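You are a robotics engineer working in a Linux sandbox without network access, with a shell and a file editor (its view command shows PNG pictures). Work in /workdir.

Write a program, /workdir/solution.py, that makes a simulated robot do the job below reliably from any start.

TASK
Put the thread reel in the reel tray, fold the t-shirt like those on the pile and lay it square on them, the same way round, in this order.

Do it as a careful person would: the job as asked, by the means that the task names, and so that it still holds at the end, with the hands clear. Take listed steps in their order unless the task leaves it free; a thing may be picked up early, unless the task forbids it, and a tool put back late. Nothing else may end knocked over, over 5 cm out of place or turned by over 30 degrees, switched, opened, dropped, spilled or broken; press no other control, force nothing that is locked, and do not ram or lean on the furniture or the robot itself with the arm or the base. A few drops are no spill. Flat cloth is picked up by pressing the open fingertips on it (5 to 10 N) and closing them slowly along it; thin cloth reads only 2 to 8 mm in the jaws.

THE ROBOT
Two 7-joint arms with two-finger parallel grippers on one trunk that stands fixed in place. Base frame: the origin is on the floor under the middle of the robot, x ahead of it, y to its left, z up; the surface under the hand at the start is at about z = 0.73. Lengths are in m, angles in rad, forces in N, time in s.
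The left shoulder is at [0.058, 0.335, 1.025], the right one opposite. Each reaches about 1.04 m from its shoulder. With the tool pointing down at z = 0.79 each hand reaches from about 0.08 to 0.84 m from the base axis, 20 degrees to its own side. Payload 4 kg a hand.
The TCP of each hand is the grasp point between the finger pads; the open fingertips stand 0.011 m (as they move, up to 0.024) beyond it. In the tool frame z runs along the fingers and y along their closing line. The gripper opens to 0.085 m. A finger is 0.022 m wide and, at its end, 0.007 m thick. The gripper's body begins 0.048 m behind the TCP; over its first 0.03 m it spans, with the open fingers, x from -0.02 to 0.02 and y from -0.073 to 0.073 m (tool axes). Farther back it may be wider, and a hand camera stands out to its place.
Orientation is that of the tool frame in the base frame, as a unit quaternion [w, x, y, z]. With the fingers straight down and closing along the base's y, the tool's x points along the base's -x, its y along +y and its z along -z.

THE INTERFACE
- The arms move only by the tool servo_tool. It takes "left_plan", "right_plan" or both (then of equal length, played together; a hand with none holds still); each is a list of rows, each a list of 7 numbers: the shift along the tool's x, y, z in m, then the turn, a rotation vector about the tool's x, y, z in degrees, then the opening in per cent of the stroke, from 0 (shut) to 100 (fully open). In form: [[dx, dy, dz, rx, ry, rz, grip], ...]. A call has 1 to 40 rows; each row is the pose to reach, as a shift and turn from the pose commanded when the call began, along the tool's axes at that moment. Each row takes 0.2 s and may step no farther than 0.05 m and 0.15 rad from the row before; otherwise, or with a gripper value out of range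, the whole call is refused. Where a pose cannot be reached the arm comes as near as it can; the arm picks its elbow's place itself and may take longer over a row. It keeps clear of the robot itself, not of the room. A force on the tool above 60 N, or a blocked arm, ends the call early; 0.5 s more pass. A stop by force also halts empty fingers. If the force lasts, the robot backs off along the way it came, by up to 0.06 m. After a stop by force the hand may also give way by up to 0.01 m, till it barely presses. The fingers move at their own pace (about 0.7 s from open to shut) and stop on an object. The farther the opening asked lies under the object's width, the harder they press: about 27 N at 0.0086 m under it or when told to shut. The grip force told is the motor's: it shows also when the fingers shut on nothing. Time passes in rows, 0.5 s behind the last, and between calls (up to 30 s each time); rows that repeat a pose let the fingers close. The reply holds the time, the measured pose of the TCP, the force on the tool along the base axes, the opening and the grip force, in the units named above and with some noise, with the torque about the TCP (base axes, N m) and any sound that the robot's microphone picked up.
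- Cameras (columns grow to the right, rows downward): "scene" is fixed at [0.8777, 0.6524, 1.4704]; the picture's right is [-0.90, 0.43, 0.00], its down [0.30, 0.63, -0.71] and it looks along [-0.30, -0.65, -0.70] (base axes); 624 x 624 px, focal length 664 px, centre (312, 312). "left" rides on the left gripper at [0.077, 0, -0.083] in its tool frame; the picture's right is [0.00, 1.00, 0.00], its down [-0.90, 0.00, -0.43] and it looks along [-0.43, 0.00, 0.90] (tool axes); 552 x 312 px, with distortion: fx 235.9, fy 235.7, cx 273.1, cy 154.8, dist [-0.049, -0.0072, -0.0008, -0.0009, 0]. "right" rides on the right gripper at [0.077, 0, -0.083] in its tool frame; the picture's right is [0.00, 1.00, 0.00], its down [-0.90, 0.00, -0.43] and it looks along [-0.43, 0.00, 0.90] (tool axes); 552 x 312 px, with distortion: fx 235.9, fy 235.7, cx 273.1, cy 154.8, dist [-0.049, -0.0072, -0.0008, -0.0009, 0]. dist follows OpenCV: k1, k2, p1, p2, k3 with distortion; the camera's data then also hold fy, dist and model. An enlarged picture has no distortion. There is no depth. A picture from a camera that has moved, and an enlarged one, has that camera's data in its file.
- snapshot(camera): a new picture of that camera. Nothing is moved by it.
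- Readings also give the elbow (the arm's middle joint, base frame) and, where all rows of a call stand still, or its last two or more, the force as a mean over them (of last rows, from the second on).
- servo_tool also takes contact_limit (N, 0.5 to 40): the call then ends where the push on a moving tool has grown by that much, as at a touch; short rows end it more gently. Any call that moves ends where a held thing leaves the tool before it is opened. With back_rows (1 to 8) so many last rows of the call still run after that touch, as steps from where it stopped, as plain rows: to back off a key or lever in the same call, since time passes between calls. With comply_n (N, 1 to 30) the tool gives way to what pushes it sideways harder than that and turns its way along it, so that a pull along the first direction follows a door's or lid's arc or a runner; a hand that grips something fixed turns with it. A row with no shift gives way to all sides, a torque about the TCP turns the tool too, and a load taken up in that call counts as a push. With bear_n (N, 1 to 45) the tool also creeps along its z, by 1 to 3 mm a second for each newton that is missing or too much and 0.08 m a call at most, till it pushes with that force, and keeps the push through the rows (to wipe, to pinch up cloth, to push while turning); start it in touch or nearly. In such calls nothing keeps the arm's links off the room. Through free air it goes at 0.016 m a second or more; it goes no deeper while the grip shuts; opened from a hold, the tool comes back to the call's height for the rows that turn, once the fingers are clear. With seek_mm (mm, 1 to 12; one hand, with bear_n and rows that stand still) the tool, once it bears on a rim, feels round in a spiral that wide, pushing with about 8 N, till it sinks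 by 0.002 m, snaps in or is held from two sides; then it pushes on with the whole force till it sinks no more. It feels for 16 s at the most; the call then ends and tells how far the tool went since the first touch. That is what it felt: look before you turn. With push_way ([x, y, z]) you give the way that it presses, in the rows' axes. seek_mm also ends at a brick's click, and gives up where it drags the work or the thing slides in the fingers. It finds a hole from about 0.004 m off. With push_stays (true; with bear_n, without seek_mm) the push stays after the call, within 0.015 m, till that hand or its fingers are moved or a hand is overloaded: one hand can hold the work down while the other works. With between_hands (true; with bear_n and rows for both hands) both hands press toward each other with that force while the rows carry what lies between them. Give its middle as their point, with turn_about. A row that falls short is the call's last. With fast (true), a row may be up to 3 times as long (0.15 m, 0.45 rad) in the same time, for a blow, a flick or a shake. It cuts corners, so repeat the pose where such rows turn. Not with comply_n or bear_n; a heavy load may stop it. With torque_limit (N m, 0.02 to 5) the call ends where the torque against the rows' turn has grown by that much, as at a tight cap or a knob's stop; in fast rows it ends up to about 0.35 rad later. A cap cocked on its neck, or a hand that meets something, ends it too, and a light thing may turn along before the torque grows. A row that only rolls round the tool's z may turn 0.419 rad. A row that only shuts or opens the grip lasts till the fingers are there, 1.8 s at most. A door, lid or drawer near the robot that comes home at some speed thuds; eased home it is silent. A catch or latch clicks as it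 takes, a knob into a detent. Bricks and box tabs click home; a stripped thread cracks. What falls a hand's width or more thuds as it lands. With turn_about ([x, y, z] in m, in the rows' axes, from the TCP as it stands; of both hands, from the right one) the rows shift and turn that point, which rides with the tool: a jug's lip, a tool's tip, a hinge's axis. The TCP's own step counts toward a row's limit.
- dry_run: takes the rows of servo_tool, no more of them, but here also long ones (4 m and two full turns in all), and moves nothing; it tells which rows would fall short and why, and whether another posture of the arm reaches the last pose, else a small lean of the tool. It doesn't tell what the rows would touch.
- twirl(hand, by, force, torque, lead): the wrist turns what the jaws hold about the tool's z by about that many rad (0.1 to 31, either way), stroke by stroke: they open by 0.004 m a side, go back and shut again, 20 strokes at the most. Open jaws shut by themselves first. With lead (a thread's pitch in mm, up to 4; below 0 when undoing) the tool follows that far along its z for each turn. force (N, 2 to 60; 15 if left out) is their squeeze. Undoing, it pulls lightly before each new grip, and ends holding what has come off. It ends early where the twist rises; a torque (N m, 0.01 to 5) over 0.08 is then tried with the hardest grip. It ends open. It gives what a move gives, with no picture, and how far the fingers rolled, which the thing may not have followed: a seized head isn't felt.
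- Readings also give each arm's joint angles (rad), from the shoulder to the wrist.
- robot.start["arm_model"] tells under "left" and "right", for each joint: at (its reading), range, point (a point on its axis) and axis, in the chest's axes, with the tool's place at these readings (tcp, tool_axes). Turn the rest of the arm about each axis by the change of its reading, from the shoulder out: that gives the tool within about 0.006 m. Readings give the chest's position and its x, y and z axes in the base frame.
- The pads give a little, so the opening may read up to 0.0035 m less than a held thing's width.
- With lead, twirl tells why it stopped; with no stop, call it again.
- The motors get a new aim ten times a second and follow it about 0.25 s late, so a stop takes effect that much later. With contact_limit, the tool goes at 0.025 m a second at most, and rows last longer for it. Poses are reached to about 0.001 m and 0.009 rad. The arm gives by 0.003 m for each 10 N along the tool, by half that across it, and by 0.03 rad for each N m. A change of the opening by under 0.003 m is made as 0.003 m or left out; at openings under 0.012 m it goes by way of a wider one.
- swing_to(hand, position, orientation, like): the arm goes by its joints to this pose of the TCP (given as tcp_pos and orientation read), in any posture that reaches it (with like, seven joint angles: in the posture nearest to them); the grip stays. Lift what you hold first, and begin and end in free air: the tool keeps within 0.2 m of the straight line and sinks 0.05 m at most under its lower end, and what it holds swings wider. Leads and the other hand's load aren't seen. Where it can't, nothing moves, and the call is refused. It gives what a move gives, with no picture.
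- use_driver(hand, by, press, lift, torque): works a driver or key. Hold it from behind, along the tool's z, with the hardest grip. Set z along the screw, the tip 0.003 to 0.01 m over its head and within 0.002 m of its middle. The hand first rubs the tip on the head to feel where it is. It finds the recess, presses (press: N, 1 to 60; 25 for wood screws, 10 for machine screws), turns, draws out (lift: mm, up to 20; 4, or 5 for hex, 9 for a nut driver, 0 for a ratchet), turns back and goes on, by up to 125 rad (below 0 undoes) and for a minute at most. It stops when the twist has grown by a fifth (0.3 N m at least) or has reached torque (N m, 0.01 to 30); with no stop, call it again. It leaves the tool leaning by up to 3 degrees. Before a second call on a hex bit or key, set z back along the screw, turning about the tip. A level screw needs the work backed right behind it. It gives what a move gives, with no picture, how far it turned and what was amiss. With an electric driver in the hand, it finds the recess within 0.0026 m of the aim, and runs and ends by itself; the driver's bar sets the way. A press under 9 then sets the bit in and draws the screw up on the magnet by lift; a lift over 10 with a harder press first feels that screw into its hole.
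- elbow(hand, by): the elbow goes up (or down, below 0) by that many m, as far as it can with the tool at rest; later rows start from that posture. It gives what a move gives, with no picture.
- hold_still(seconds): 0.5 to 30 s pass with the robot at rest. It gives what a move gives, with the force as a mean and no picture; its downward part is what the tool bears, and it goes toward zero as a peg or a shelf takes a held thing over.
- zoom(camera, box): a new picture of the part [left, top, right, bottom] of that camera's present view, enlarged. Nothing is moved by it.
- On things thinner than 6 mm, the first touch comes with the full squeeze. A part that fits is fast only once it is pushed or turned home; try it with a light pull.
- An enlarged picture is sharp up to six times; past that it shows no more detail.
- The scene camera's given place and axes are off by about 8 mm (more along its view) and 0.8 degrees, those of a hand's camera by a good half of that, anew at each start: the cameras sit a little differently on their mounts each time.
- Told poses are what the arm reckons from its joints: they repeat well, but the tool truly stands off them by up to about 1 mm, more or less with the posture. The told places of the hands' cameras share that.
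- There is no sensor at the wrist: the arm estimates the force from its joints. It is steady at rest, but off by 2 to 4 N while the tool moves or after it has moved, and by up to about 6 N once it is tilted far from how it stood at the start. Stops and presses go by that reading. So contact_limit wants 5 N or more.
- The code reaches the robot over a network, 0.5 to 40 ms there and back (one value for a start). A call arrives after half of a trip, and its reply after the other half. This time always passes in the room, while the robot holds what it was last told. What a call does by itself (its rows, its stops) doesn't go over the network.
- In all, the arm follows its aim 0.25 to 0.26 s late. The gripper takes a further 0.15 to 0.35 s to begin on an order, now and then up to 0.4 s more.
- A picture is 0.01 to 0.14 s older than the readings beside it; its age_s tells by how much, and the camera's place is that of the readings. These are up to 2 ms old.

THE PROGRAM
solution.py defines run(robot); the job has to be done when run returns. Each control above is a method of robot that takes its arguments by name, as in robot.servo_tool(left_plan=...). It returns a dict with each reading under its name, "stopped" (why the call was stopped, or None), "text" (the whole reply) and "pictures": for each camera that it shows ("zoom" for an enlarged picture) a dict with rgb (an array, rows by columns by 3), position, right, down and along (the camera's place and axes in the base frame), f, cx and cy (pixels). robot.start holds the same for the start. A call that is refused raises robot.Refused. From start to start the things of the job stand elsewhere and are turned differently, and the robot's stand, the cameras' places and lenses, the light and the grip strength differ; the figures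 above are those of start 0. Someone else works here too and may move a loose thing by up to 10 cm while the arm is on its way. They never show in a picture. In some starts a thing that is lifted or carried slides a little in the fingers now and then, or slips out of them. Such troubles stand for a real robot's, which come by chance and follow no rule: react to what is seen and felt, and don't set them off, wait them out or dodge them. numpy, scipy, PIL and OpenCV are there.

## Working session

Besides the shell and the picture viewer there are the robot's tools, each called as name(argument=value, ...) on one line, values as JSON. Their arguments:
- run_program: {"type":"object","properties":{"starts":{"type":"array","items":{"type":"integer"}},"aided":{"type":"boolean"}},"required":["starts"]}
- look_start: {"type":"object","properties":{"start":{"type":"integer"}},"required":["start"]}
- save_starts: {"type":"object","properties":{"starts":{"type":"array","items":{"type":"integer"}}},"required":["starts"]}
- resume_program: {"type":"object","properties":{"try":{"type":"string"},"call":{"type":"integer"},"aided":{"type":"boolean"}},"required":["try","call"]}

Start 0 reads:
clock: 0.0
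left_tcp_pos: [0.5276, 0.2314, 1.0218]
left_orientation: [0.001, 0.0, 1.0, 0.0]
left_contact_force: [0.0, 0.0, 0.0]
left_moment: [0.0, 0.0, 0.0]
left_opening: 0.0853
left_gripper_force: 0.0
left_joint angles: [-0.358, 0.613, -1.005, 1.372, 0.511, 1.429, 2.51]
left_elbow: [0.2788, 0.421, 1.372]
right_tcp_pos: [0.5002, -0.2125, 1.0563]
right_orientation: [0.001, 0.001, 1.0, 0.001]
right_contact_force: [0.0, 0.0, 0.0]
right_moment: [0.0, 0.0, 0.0]
right_opening: 0.0853
right_gripper_force: 0.2
right_joint angles: [-0.29, 0.492, -0.899, 1.368, 0.38, 1.457, 2.548]
right_elbow: [0.244, -0.393, 1.398]
chest position: [0.0003, -0.0002, 1.0248]
chest axes: [[1.0, -0.0002, 0.0], [0.0002, 1.0, 0.0], [0.0, 0.0, 1.0]]
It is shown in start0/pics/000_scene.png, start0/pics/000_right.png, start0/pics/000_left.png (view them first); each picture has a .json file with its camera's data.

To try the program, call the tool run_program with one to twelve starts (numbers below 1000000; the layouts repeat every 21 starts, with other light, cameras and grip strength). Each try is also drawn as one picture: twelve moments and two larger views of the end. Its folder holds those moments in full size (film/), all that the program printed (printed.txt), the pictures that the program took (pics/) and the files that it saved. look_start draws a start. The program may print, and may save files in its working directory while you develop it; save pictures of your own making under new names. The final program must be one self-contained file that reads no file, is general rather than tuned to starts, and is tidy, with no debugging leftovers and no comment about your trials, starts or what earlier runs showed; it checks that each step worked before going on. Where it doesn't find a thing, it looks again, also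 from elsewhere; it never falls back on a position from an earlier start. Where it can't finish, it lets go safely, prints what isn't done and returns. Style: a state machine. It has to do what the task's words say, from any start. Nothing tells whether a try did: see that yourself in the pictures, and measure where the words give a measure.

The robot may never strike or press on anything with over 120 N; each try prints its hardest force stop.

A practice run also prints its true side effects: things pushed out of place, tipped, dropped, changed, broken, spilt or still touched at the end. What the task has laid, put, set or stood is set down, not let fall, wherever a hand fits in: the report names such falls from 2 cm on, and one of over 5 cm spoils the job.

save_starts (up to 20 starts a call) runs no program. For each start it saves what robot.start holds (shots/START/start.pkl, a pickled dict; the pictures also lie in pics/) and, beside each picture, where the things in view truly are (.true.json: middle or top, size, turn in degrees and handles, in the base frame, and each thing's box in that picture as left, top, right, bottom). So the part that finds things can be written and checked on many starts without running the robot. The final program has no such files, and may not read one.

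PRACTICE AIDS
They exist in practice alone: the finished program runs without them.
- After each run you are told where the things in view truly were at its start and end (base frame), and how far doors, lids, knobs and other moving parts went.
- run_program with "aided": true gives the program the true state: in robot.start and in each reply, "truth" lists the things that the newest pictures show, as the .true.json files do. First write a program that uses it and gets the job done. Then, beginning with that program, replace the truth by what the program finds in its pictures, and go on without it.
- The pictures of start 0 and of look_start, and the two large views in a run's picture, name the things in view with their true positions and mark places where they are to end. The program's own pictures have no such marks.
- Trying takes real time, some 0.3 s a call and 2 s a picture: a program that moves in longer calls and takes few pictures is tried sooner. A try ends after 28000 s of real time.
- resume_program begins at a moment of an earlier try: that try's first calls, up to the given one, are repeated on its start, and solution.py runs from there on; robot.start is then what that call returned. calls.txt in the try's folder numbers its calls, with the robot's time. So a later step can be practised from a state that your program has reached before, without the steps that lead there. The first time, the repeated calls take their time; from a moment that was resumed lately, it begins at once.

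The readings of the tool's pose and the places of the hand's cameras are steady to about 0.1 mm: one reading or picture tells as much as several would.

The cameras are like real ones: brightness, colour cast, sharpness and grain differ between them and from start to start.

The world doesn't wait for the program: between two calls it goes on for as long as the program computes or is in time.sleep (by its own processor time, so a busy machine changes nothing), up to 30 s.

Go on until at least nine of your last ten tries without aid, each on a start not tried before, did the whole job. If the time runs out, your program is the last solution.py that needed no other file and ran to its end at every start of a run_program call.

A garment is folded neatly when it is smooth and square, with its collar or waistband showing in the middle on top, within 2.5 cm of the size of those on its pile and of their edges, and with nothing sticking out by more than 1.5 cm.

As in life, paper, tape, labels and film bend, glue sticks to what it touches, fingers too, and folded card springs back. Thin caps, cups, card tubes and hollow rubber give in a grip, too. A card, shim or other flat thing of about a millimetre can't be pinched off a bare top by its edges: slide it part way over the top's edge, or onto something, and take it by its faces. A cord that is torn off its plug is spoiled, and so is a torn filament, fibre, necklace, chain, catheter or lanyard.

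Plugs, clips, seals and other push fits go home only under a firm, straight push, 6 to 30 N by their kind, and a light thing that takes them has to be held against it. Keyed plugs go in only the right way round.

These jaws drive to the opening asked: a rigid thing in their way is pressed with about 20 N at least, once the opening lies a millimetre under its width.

```bash
cd /workdir; ls -laR . | head -50; cat start0/pics/*.json; nproc; free -g; python3 -V; pip list 2>/dev/null
```

```text
.:
total 16
drwxr-xr-x  4 agent agent 4096 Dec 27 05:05 .
drwxr-xr-x 22 root  root  4096 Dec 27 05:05 ..
drwxr-xr-x  2 agent agent 4096 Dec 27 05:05 pics
drwxr-xr-x  3 agent agent 4096 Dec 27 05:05 start0

./pics:
total 8
drwxr-xr-x 2 agent agent 4096 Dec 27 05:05 .
drwxr-xr-x 4 agent agent 4096 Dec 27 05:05 ..

./start0:
total 12
drwxr-xr-x 3 agent agent 4096 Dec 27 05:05 .
drwxr-xr-x 4 agent agent 4096 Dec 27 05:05 ..
drwxr-xr-x 2 agent agent 4096 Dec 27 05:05 pics

./start0/pics:
total 1068
drwxr-xr-x 2 agent agent   4096 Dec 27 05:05 .
drwxr-xr-x 3 agent agent   4096 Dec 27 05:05 ..
-rw-r--r-- 1 agent agent    273 Jan  1  1970 000_left.json
-rw-r--r-- 1 agent agent 220217 Jan  1  1970 000_left.png
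-rw-r--r-- 1 agent agent    274 Jan  1  1970 000_right.json
-rw-r--r-- 1 agent agent 198443 Jan  1  1970 000_right.png
-rw-r--r-- 1 agent agent    197 Jan  1  1970 000_scene.json
-rw-r--r-- 1 agent agent 649029 Jan  1  1970 000_scene.png
{"position": [0.4518, 0.2324, 1.1047], "right": [0.0004, 1.0, 0.0007], "down": [0.9019, -0.0006, 0.432], "along": [0.432, 0.0005, -0.9019], "f": 235.9, "cx": 273.1, "cy": 154.8, "fy": 235.7, "dist": [-0.049, -0.0072, -0.0008, -0.0009, 0], "model": "radial", "age_s": 0.025}{"position": [0.4231, -0.2125, 1.1388], "right": [0.0006, 1.0, 0.0027], "down": [0.9018, -0.0017, 0.432], "along": [0.432, 0.0022, -0.9018], "f": 235.9, "cx": 273.1, "cy": 154.8, "fy": 235.7, "dist": [-0.049, -0.0072, -0.0008, -0.0009, 0], "model": "radial", "age_s": 0.041}{"position": [0.8777, 0.6524, 1.4704], "right": [-0.9046, 0.4263, 0.0], "down": [0.2988, 0.6342, -0.7131], "along": [-0.3039, -0.645, -0.7011], "f": 663.6, "cx": 312.0, "cy": 312.0, "age_s": 0.062}2
               total        used        free      shared  buff/cache   available
Mem:               3           0           3           0           0           3
Swap:              0           0           0
Python 3.13.15
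```

View /workdir/start0/pics/000_scene.png

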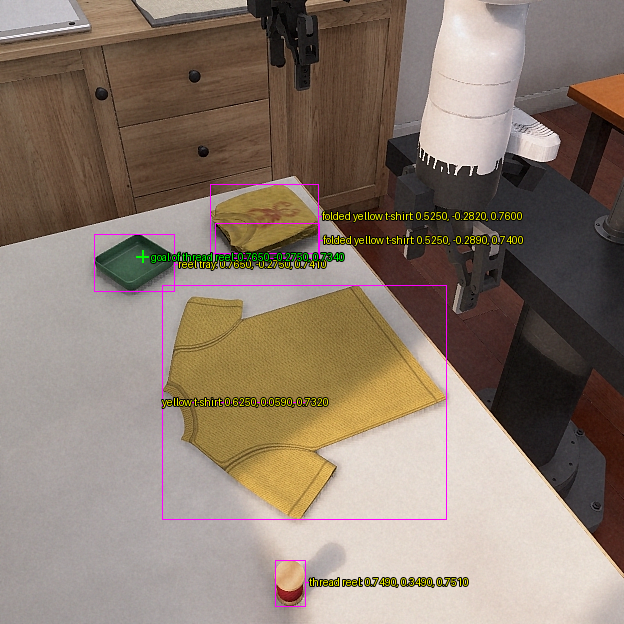

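View /workdir/start0/pics/000_right.png

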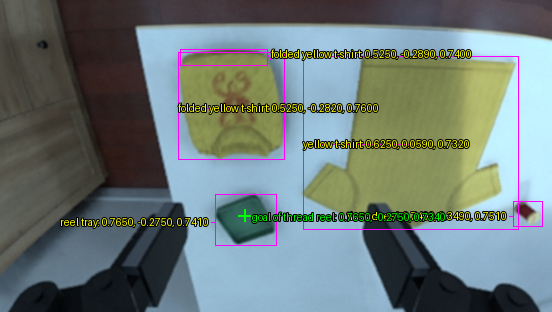

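View /workdir/start0/pics/000_left.png

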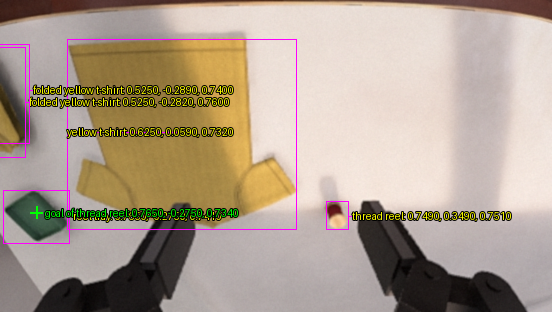

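save_starts(starts=[0,1,2,3,4,5,6,7,8,9,10,11,12,13,14,15,16,17,18,19])

```text
shots/0: start.pkl, pics/000_scene.true.json, pics/000_right.true.json, pics/000_left.true.json
shots/1: start.pkl, pics/000_scene.true.json, pics/000_right.true.json, pics/000_left.true.json
shots/2: start.pkl, pics/000_scene.true.json, pics/000_right.true.json, pics/000_left.true.json
shots/3: start.pkl, pics/000_scene.true.json, pics/000_right.true.json, pics/000_left.true.json
shots/4: start.pkl, pics/000_scene.true.json, pics/000_right.true.json, pics/000_left.true.json
shots/5: start.pkl, pics/000_scene.true.json, pics/000_right.true.json, pics/000_left.true.json
shots/6: start.pkl, pics/000_scene.true.json, pics/000_right.true.json, pics/000_left.true.json
shots/7: start.pkl, pics/000_scene.true.json, pics/000_right.true.json, pics/000_left.true.json
shots/8: start.pkl, pics/000_scene.true.json, pics/000_right.true.json, pics/000_left.true.json
shots/9: start.pkl, pics/000_scene.true.json, pics/000_right.true.json, pics/000_left.true.json
shots/10: start.pkl, pics/000_scene.true.json, pics/000_right.true.json, pics/000_left.true.json
shots/11: start.pkl, pics/000_scene.true.json, pics/000_right.true.json, pics/000_left.true.json
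shots/12: start.pkl, pics/000_scene.true.json, pics/000_right.true.json, pics/000_left.true.json
shots/13: start.pkl, pics/000_scene.true.json, pics/000_right.true.json, pics/000_left.true.json
shots/14: start.pkl, pics/000_scene.true.json, pics/000_right.true.json, pics/000_left.true.json
shots/15: start.pkl, pics/000_scene.true.json, pics/000_right.true.json, pics/000_left.true.json
shots/16: start.pkl, pics/000_scene.true.json, pics/000_right.true.json, pics/000_left.true.json
shots/17: start.pkl, pics/000_scene.true.json, pics/000_right.true.json, pics/000_left.true.json
shots/18: start.pkl, pics/000_scene.true.json, pics/000_right.true.json, pics/000_left.true.json
shots/19: start.pkl, pics/000_scene.true.json, pics/000_right.true.json, pics/000_left.true.json
```

```bash
cd /workdir; ls -la shots/0 shots/0/pics; cat shots/0/pics/000_scene.true.json; echo; python3 -c "
import pickle
s=pickle.load(open('shots/0/start.pkl','rb'))
for k,v in s.items():
    if k=='pictures':
        for c,p in v.items(): print(c,{kk:(vv if kk!='rgb' else vv.shape) for kk,vv in p.items()})
    else: print(k,':',v)
import numpy, scipy, cv2, PIL
print(numpy.__version__, scipy.__version__, cv2.__version__, PIL.__version__)
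"
python3 - <<'E'
import importlib
for m in ['matplotlib','mujoco','torch','sklearn','skimage','numba']:
    try: importlib.import_module(m); print(m,'ok')
    except Exception as e: print(m,'no')
E
which gcc g++ cc clang
python3 - <<'E'
from PIL import Image
for part,rng in enumerate([range(0,9),range(9,18),range(18,20)]):
    W=Image.new('RGB',(624*3,624*3))
    for j,i in enumerate(rng):
        W.paste(Image.open(f'/workdir/shots/{i}/pics/000_scene.png'),((j%3)*624,(j//3)*624))
    W.save(f'/workdir/pics/sheet{part}.jpg',quality=88)
E
```

```text
shots/0:
total 2168
drwxr-xr-x  3 agent agent    4096 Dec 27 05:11 .
drwxr-xr-x 22 agent agent    4096 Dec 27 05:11 ..
drwxr-xr-x  2 agent agent    4096 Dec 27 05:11 pics
-rw-r--r--  1 agent agent 2206385 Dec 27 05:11 start.pkl

shots/0/pics:
total 1088
drwxr-xr-x 2 agent agent   4096 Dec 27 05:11 .
drwxr-xr-x 3 agent agent   4096 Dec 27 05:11 ..
-rw-r--r-- 1 agent agent    273 Jan  1  1970 000_left.json
-rw-r--r-- 1 agent agent 220434 Jan  1  1970 000_left.png
-rw-r--r-- 1 agent agent   1184 Jan  1  1970 000_left.true.json
-rw-r--r-- 1 agent agent    274 Jan  1  1970 000_right.json
-rw-r--r-- 1 agent agent 193164 Jan  1  1970 000_right.png
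-rw-r--r-- 1 agent agent   1189 Jan  1  1970 000_right.true.json
-rw-r--r-- 1 agent agent    197 Jan  1  1970 000_scene.json
-rw-r--r-- 1 agent agent 660211 Jan  1  1970 000_scene.png
-rw-r--r-- 1 agent agent   1192 Jan  1  1970 000_scene.true.json
{"time_s": 0.0, "things": [{"name": "thread reel", "centre": [0.749, 0.349, 0.751], "size": [0.032, 0.032, 0.042], "yaw": -97.0, "tilt": 0, "foot_top_z": [0.73, 0.772], "box": [275, 560, 305, 606]}, {"name": "reel tray", "top": [0.765, -0.275, 0.734], "size": [0.094, 0.094], "yaw": -65.0}, {"name": "yellow t-shirt", "centre": [0.625, 0.059, 0.732], "corners": [[0.712, -0.151, 0.733], [0.713, 0.268, 0.733], [0.443, 0.194, 0.735], [0.442, -0.075, 0.732]], "top_z": 0.739, "own_corners": [[0.442, -0.075, 0.732], [0.443, 0.194, 0.735], [0.713, 0.268, 0.733], [0.712, -0.151, 0.733]], "lies_open": 1.0, "neck": [0.785, 0.058, 0.732], "box": [162, 285, 446, 519]}, {"name": "folded yellow t-shirt", "centre": [0.525, -0.282, 0.76], "size": [0.163, 0.178, 0.02], "yaw": -86.0, "tilt": 0, "foot_top_z": [0.75, 0.77], "box": [210, 184, 318, 253]}, {"name": "folded yellow t-shirt", "centre": [0.525, -0.289, 0.74], "size": [0.163, 0.178, 0.02], "yaw": -88.0, "tilt": 0, "foot_top_z": [0.728, 0.752], "box": [215, 223, 319, 258]}, {"name": "reel tray", "centre": [0.765, -0.275, 0.741], "size": [0.1, 0.1, 0.022], "yaw": -65.0, "tilt": 0, "foot_top_z": [0.73, 0.752], "box": [94, 234, 174, 291]}]}
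stopped : None
text : clock: 0.0
left_tcp_pos: [0.5276, 0.2314, 1.0218]
left_orientation: [0.001, 0.0, 1.0, 0.0]
left_contact_force: [0.0, 0.0, 0.0]
left_moment: [0.0, 0.0, 0.0]
left_opening: 0.0853
left_gripper_force: 0.0
left_joint angles: [-0.358, 0.613, -1.005, 1.372, 0.511, 1.429, 2.51]
left_elbow: [0.2788, 0.421, 1.372]
right_tcp_pos: [0.5002, -0.2125, 1.0563]
right_orientation: [0.001, 0.001, 1.0, 0.001]
right_contact_force: [0.0, 0.0, 0.0]
right_moment: [0.0, 0.0, 0.0]
right_opening: 0.0853
right_gripper_force: 0.2
right_joint angles: [-0.29, 0.492, -0.899, 1.368, 0.38, 1.457, 2.548]
right_elbow: [0.244, -0.393, 1.398]
chest position: [0.0003, -0.0002, 1.0248]
chest axes: [[1.0, -0.0002, 0.0], [0.0002, 1.0, 0.0], [0.0, 0.0, 1.0]]
clock : 0.0
left_tcp_pos : [0.5276, 0.2314, 1.0218]
left_orientation : [0.001, 0.0, 1.0, 0.0]
left_contact_force : [0.0, 0.0, 0.0]
left_moment : [0.0, 0.0, 0.0]
left_opening : 0.0853
left_gripper_force : 0.0
left_joint angles : [-0.358, 0.613, -1.005, 1.372, 0.511, 1.429, 2.51]
left_elbow : [0.2788, 0.421, 1.372]
right_tcp_pos : [0.5002, -0.2125, 1.0563]
right_orientation : [0.001, 0.001, 1.0, 0.001]
right_contact_force : [0.0, 0.0, 0.0]
right_moment : [0.0, 0.0, 0.0]
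right_opening : 0.0853
right_gripper_force : 0.2
right_joint angles : [-0.29, 0.492, -0.899, 1.368, 0.38, 1.457, 2.548]
right_elbow : [0.244, -0.393, 1.398]
chest position : [0.0003, -0.0002, 1.0248]
chest axes : [[1.0, -0.0002, 0.0], [0.0002, 1.0, 0.0], [0.0, 0.0, 1.0]]
scene {'position': array([0.8777, 0.6524, 1.4704]), 'right': array([-0.9046,  0.4263,  0.    ]), 'down': array([ 0.2988,  0.6342, -0.7131]), 'along': array([-0.3039, -0.645 , -0.7011]), 'f': 663.6, 'cx': 312.0, 'cy': 312.0, 'age_s': 0.062, 'rgb': (624, 624, 3)}
right {'position': array([ 0.4231, -0.2125,  1.1388]), 'right': array([6.0e-04, 1.0e+00, 2.7e-03]), 'down': array([ 0.9018, -0.0017,  0.432 ]), 'along': array([ 0.432 ,  0.0022, -0.9018]), 'f': 235.9, 'cx': 273.1, 'cy': 154.8, 'fy': 235.7, 'dist': array([-0.049 , -0.0072, -0.0008, -0.0009,  0.    ]), 'model': 'radial', 'age_s': 0.041, 'rgb': (312, 552, 3)}
left {'position': array([0.4518, 0.2324, 1.1047]), 'right': array([4.e-04, 1.e+00, 7.e-04]), 'down': array([ 9.019e-01, -6.000e-04,  4.320e-01]), 'along': array([ 4.320e-01,  5.000e-04, -9.019e-01]), 'f': 235.9, 'cx': 273.1, 'cy': 154.8, 'fy': 235.7, 'dist': array([-0.049 , -0.0072, -0.0008, -0.0009,  0.    ]), 'model': 'radial', 'age_s': 0.025, 'rgb': (312, 552, 3)}
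arm_model : {'left': {'at': [-0.35744, 0.61174, -1.00566, 1.37235, 0.51208, 1.42855, 2.50891], 'range': [[-3.05433, 3.05433], [-2.19911, 2.19911], [-3.05433, 3.05433], [0.03491, 2.53073], [-3.05433, 3.05433], [-2.04204, 2.04204], [-3.05433, 3.05433]], 'point': [[0.06, 0.33, -0.1284], [0.0581, 0.335, 0.0], [0.1691, 0.3833, 0.1722], [0.2793, 0.4208, 0.3475], [0.4428, 0.294, 0.3214], [0.5273, 0.2318, 0.3066], [0.5274, 0.2316, 0.1391]], 'axis': [[0.0, 0.0, -1.0], [-0.3499, 0.9368, 0.0], [0.538, 0.2009, 0.8186], [0.4603, 0.7436, -0.485], [0.7984, -0.5856, -0.1401], [0.5915, 0.8063, 0.0002], [0.0014, -0.0008, -1.0]], 'slides': [False, False, False, False, False, False, False], 'tcp': [0.5276, 0.2314, -0.0029], 'tool_axes': [[-1.0, 0.0002, -0.0014], [0.0002, 1.0, -0.0008], [0.0014, -0.0008, -1.0]]}, 'right': {'at': [-0.28885, 0.49148, -0.89919, 1.36869, 0.38066, 1.45805, 2.54818], 'range': [[-3.05433, 3.05433], [-2.19911, 2.19911], [-3.05433, 3.05433], [0.03491, 2.53073], [-3.05433, 3.05433], [-2.04204, 2.04204], [-3.05433, 3.05433]], 'point': [[0.06, -0.33, -0.1284], [0.0585, -0.3352, 0.0], [0.1518, -0.3696, 0.1855], [0.2439, -0.3928, 0.3733], [0.4127, -0.272, 0.3526], [0.4999, -0.2131, 0.3409], [0.5001, -0.2127, 0.1734]], 'axis': [[0.0, 0.0, 1.0], [0.2849, 0.9586, 0.0], [-0.4524, 0.1345, -0.8816], [-0.4843, 0.7931, 0.3695], [-0.8244, -0.555, 0.1107], [-0.5584, 0.8296, 0.0003], [-0.0013, -0.0013, 1.0]], 'slides': [False, False, False, False, False, False, False], 'tcp': [0.5002, -0.2126, 0.0314], 'tool_axes': [[-1.0, 0.0009, -0.0013], [0.0009, 1.0, 0.0013], [0.0013, 0.0013, -1.0]]}}
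2.3.5 1.16.1 4.12.0 12.3.0
matplotlib no
mujoco ok
torch no
sklearn no
skimage no
numba nowhich: no gcc in (/usr/local/sbin:/usr/local/bin:/usr/sbin:/usr/bin:/sbin:/bin)
which: no g++ in (/usr/local/sbin:/usr/local/bin:/usr/sbin:/usr/bin:/sbin:/bin)
which: no cc in (/usr/local/sbin:/usr/local/bin:/usr/sbin:/usr/bin:/sbin:/bin)
which: no clang in (/usr/local/sbin:/usr/local/bin:/usr/sbin:/usr/bin:/sbin:/bin)
```

View /workdir/pics/sheet0.jpg

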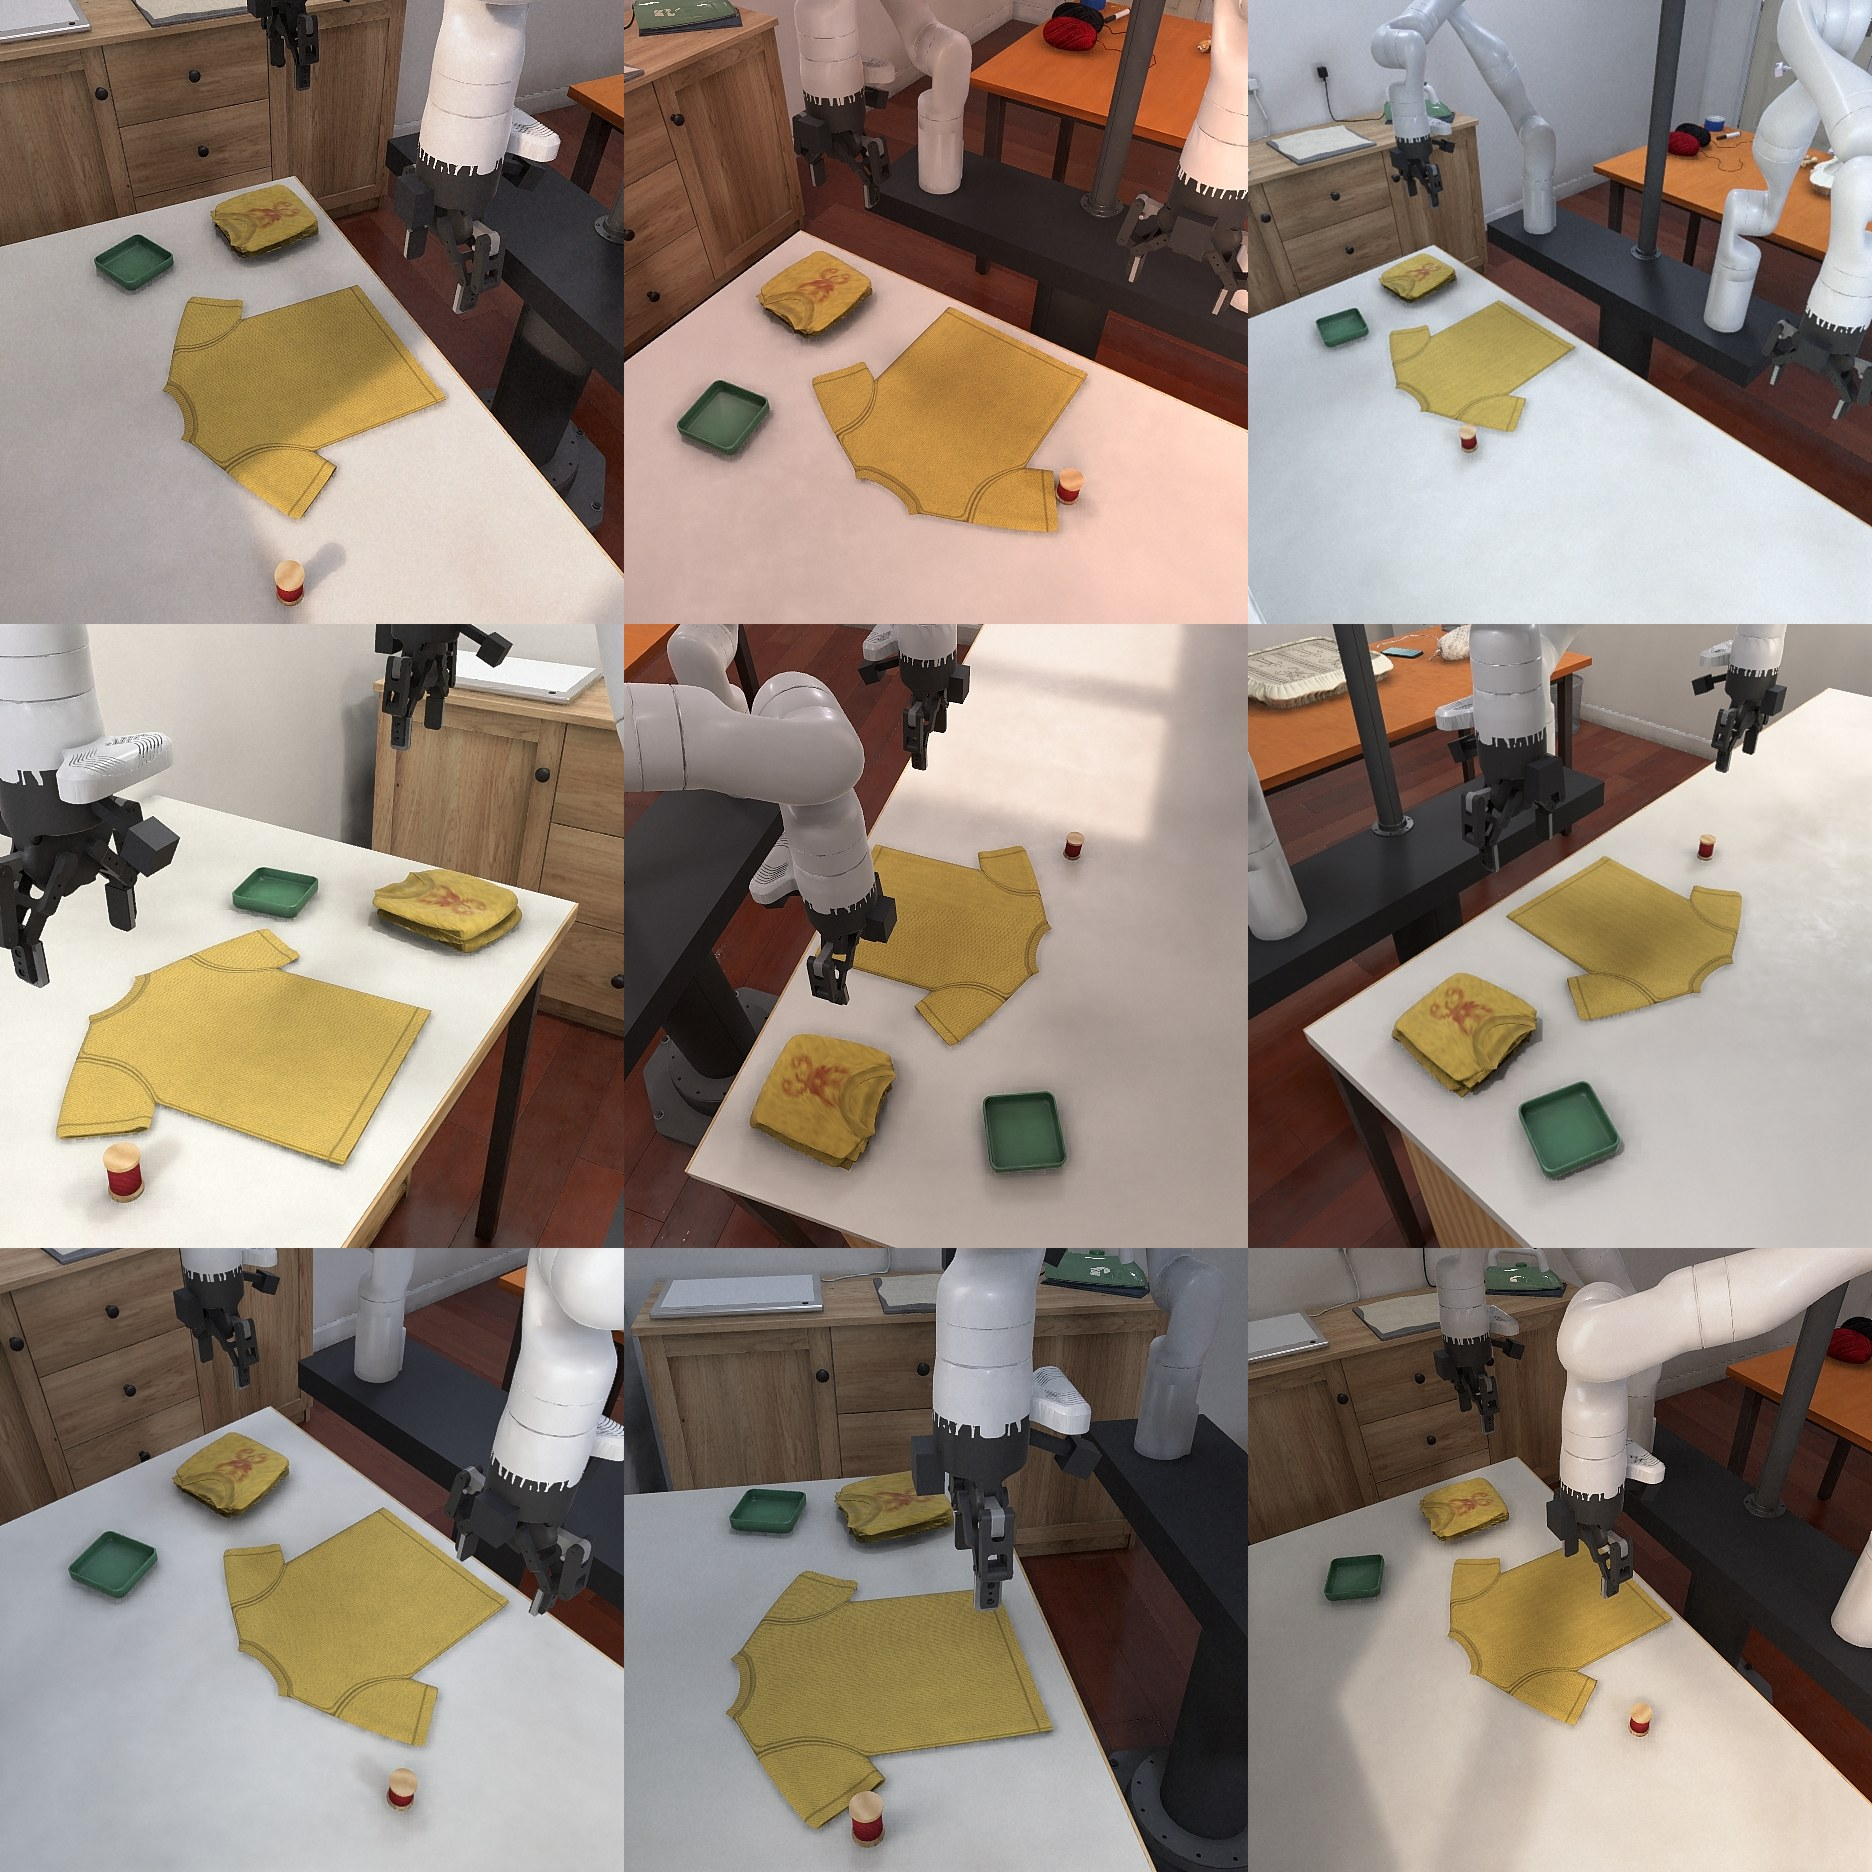

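View /workdir/pics/sheet1.jpg

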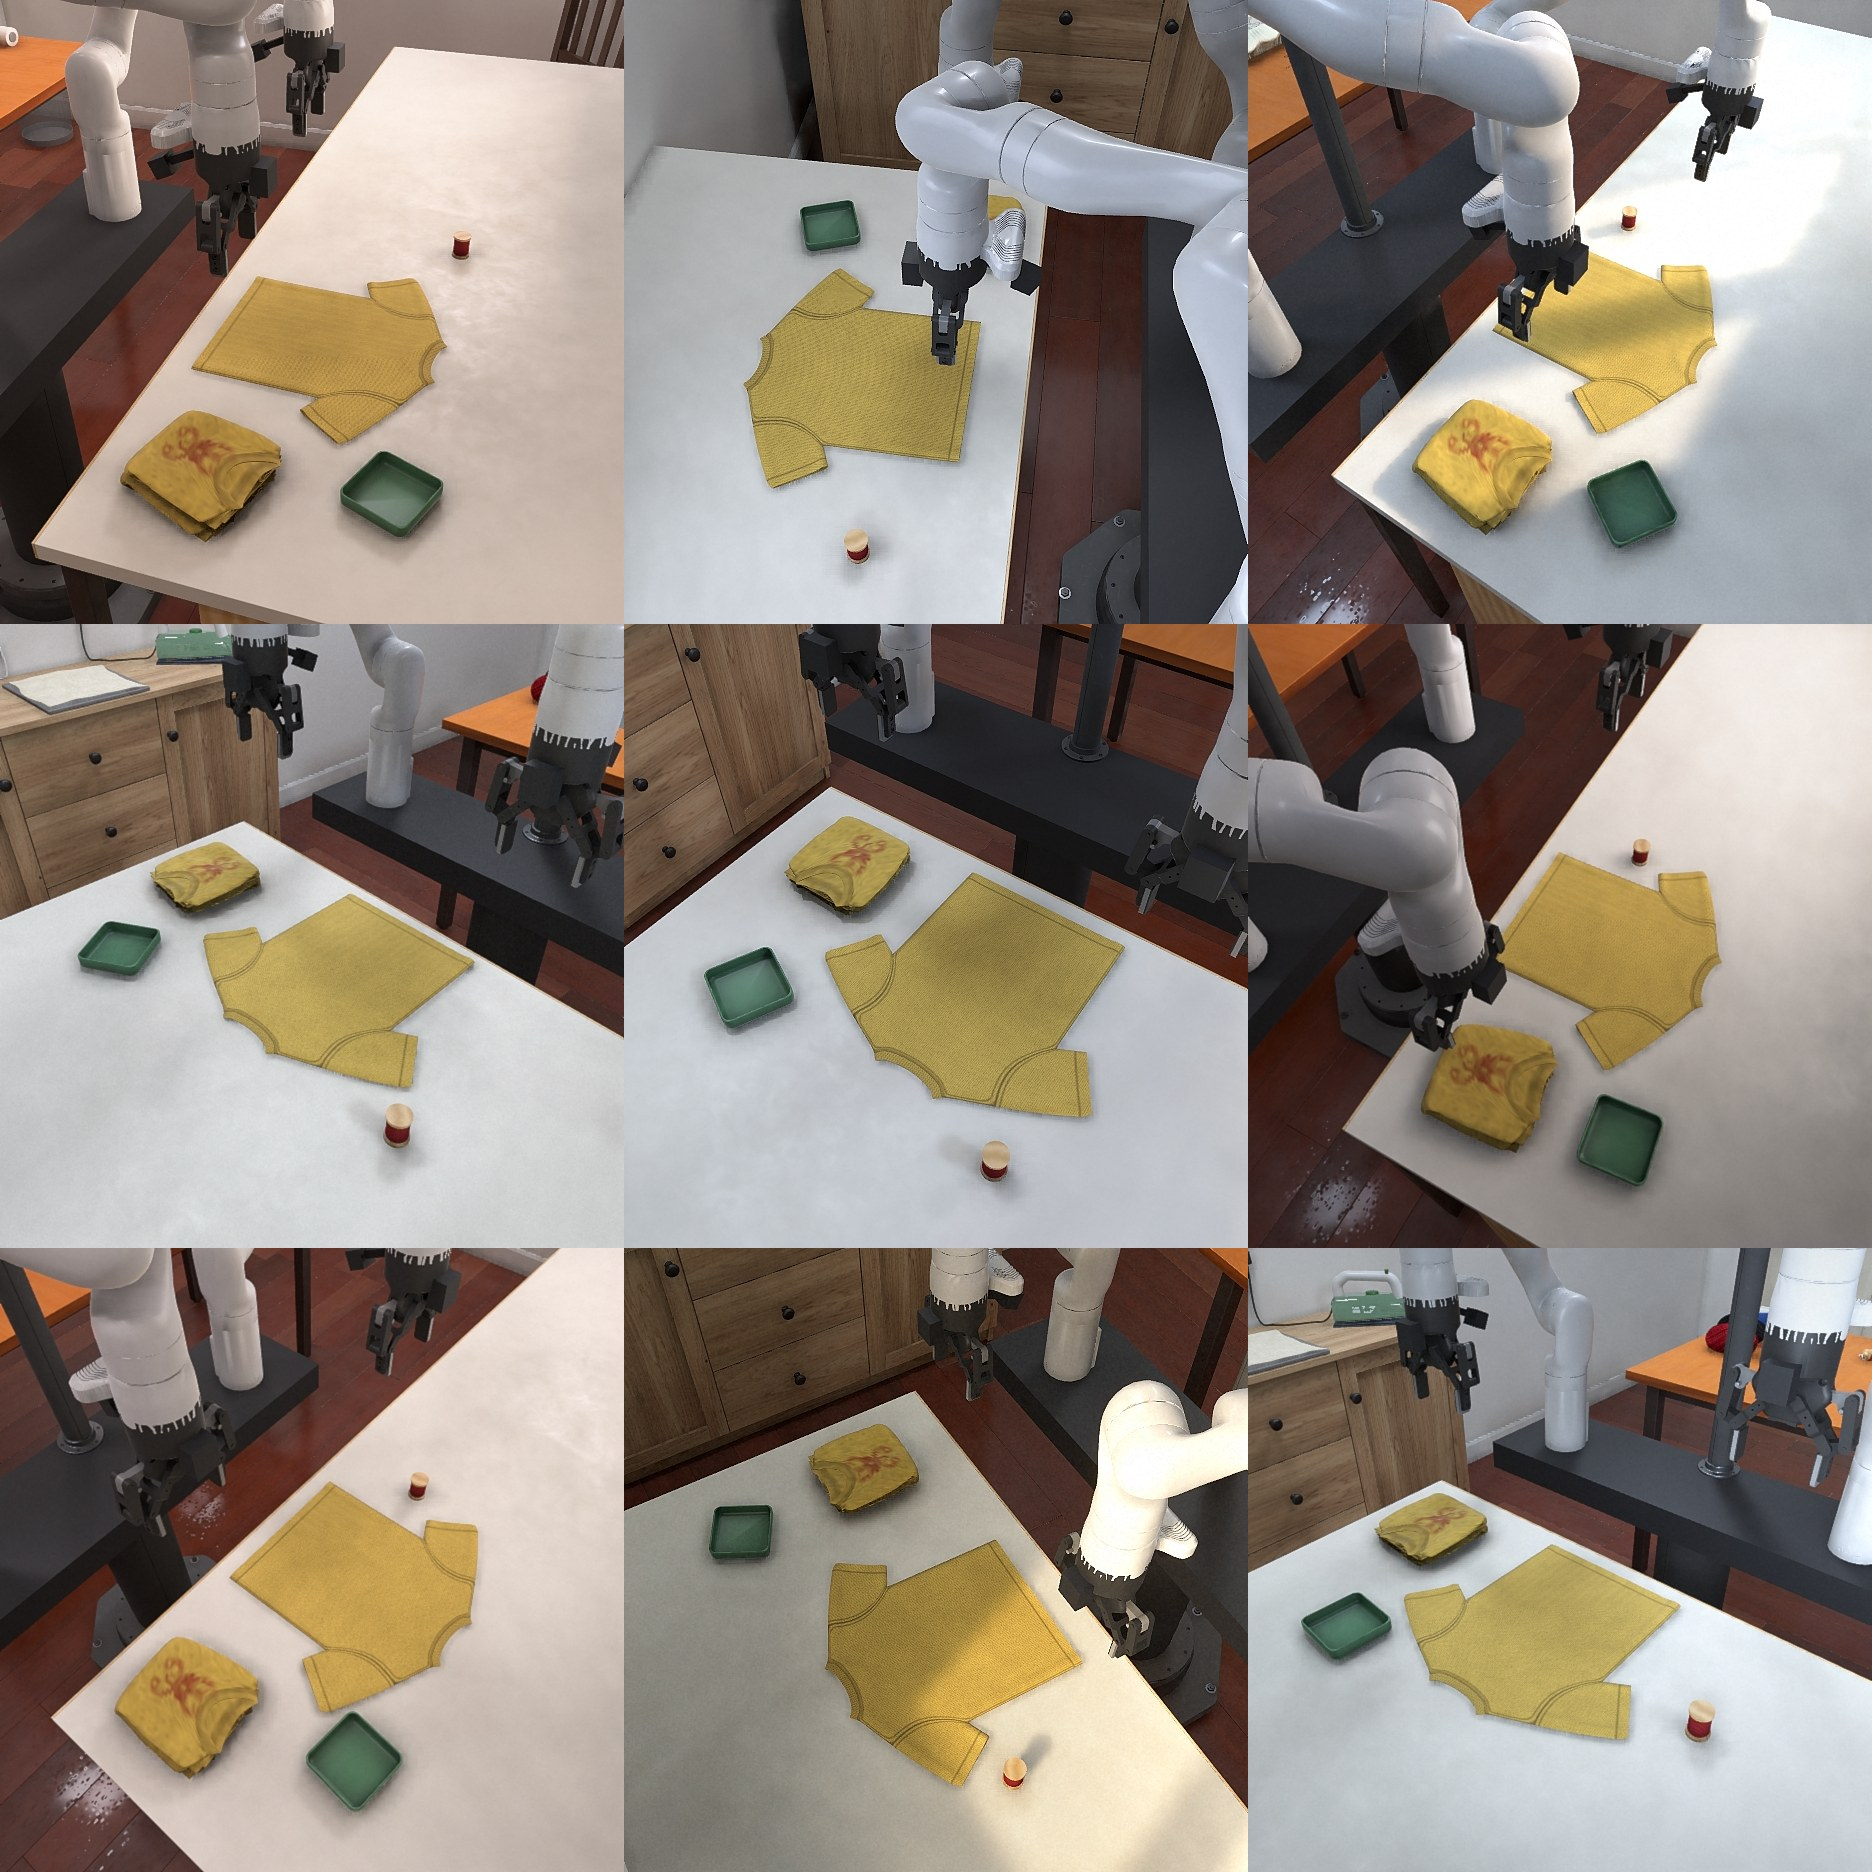

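```bash
mkdir -p /workdir/dev && cd /workdir/dev && cat > vis.py <<'E'
import numpy as np, cv2, pickle, json
from PIL import Image
def project(pic, P):
    d=np.asarray(P,float)-pic['position']
    z=d@pic['along']; z=np.where(z>1e-3,z,np.nan)
    x=d@pic['right']/z; y=d@pic['down']/z
    if pic.get('dist') is not None:
        k1,k2,p1,p2,k3=pic['dist']; r2=x*x+y*y
        r2=np.where(r2<3.0,r2,np.nan)
        g=1+r2*(k1+r2*(k2+r2*k3))
        x,y=x*g+2*p1*x*y+p2*(r2+2*x*x), y*g+p1*(r2+2*y*y)+2*p2*x*y
    return np.stack([pic['cx']+pic['f']*x, pic['cy']+pic.get('fy',pic['f'])*y],-1)
def ortho(pic,z,x0=0.25,x1=0.9,y0=-0.5,y1=0.5,res=0.001):
    xs=np.arange(x1,x0,-res); ys=np.arange(y1,y0,-res)
    X,Y=np.meshgrid(xs,ys,indexing='ij')
    uv=np.nan_to_num(project(pic,np.stack([X,Y,np.full_like(X,z)],-1)),nan=-99).astype(np.float32)-0.5
    return cv2.remap(pic['rgb'],uv[...,0],uv[...,1],cv2.INTER_CUBIC)
def load(path):
    p=json.load(open(path.replace('.png','.json')))
    for k in ['position','right','down','along']: p[k]=np.array(p[k])
    p['rgb']=np.array(Image.open(path).convert('RGB'))
    return p
def grid(im,x1=0.9,y1=0.5,res=0.001,step=0.05):
    im=np.ascontiguousarray(im); h,w=im.shape[:2]; ov=im.copy()
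    for x in np.arange(np.floor(x1/step+1e-6)*step,x1-h*res,-step):
        r=int(round((x1-x)/res)); cv2.line(ov,(0,r),(w,r),(0,0,255),1); cv2.putText(im,f'{x:.2f}',(2,r-2),0,0.35,(255,0,0),1)
    for y in np.arange(np.floor(y1/step+1e-6)*step,y1-w*res,-step):
        c=int(round((y1-y)/res)); cv2.line(ov,(c,0),(c,h),(0,0,255),1); cv2.putText(im,f'{y:.2f}',(c+2,h-3),0,0.35,(255,0,0),1)
    return cv2.addWeighted(im,0.8,ov,0.2,0)
E
python3 - <<'E'
import sys; sys.path.insert(0,'/workdir/dev')
from vis import *
a=grid(ortho(load('/workdir/shots/13/pics/000_scene.png'),0.733))
b=grid(ortho(load('/workdir/shots/13/pics/000_left.png'),0.733))
Image.fromarray(np.vstack([a,b])).save('/workdir/pics/o.jpg',quality=90)
print([t for t in json.load(open('/workdir/shots/13/pics/000_scene.true.json'))['things'] if t['name']=='yellow t-shirt'])
E
```

```text
[{'name': 'yellow t-shirt', 'centre': [0.516, 0.14, 0.732], 'corners': [[0.603, -0.069, 0.733], [0.604, 0.349, 0.733], [0.334, 0.274, 0.735], [0.333, 0.005, 0.732]], 'top_z': 0.738, 'own_corners': [[0.333, 0.005, 0.732], [0.334, 0.274, 0.735], [0.604, 0.349, 0.733], [0.603, -0.069, 0.733]], 'lies_open': 1.0, 'neck': [0.676, 0.14, 0.732], 'box': [201, 249, 501, 493]}]
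```

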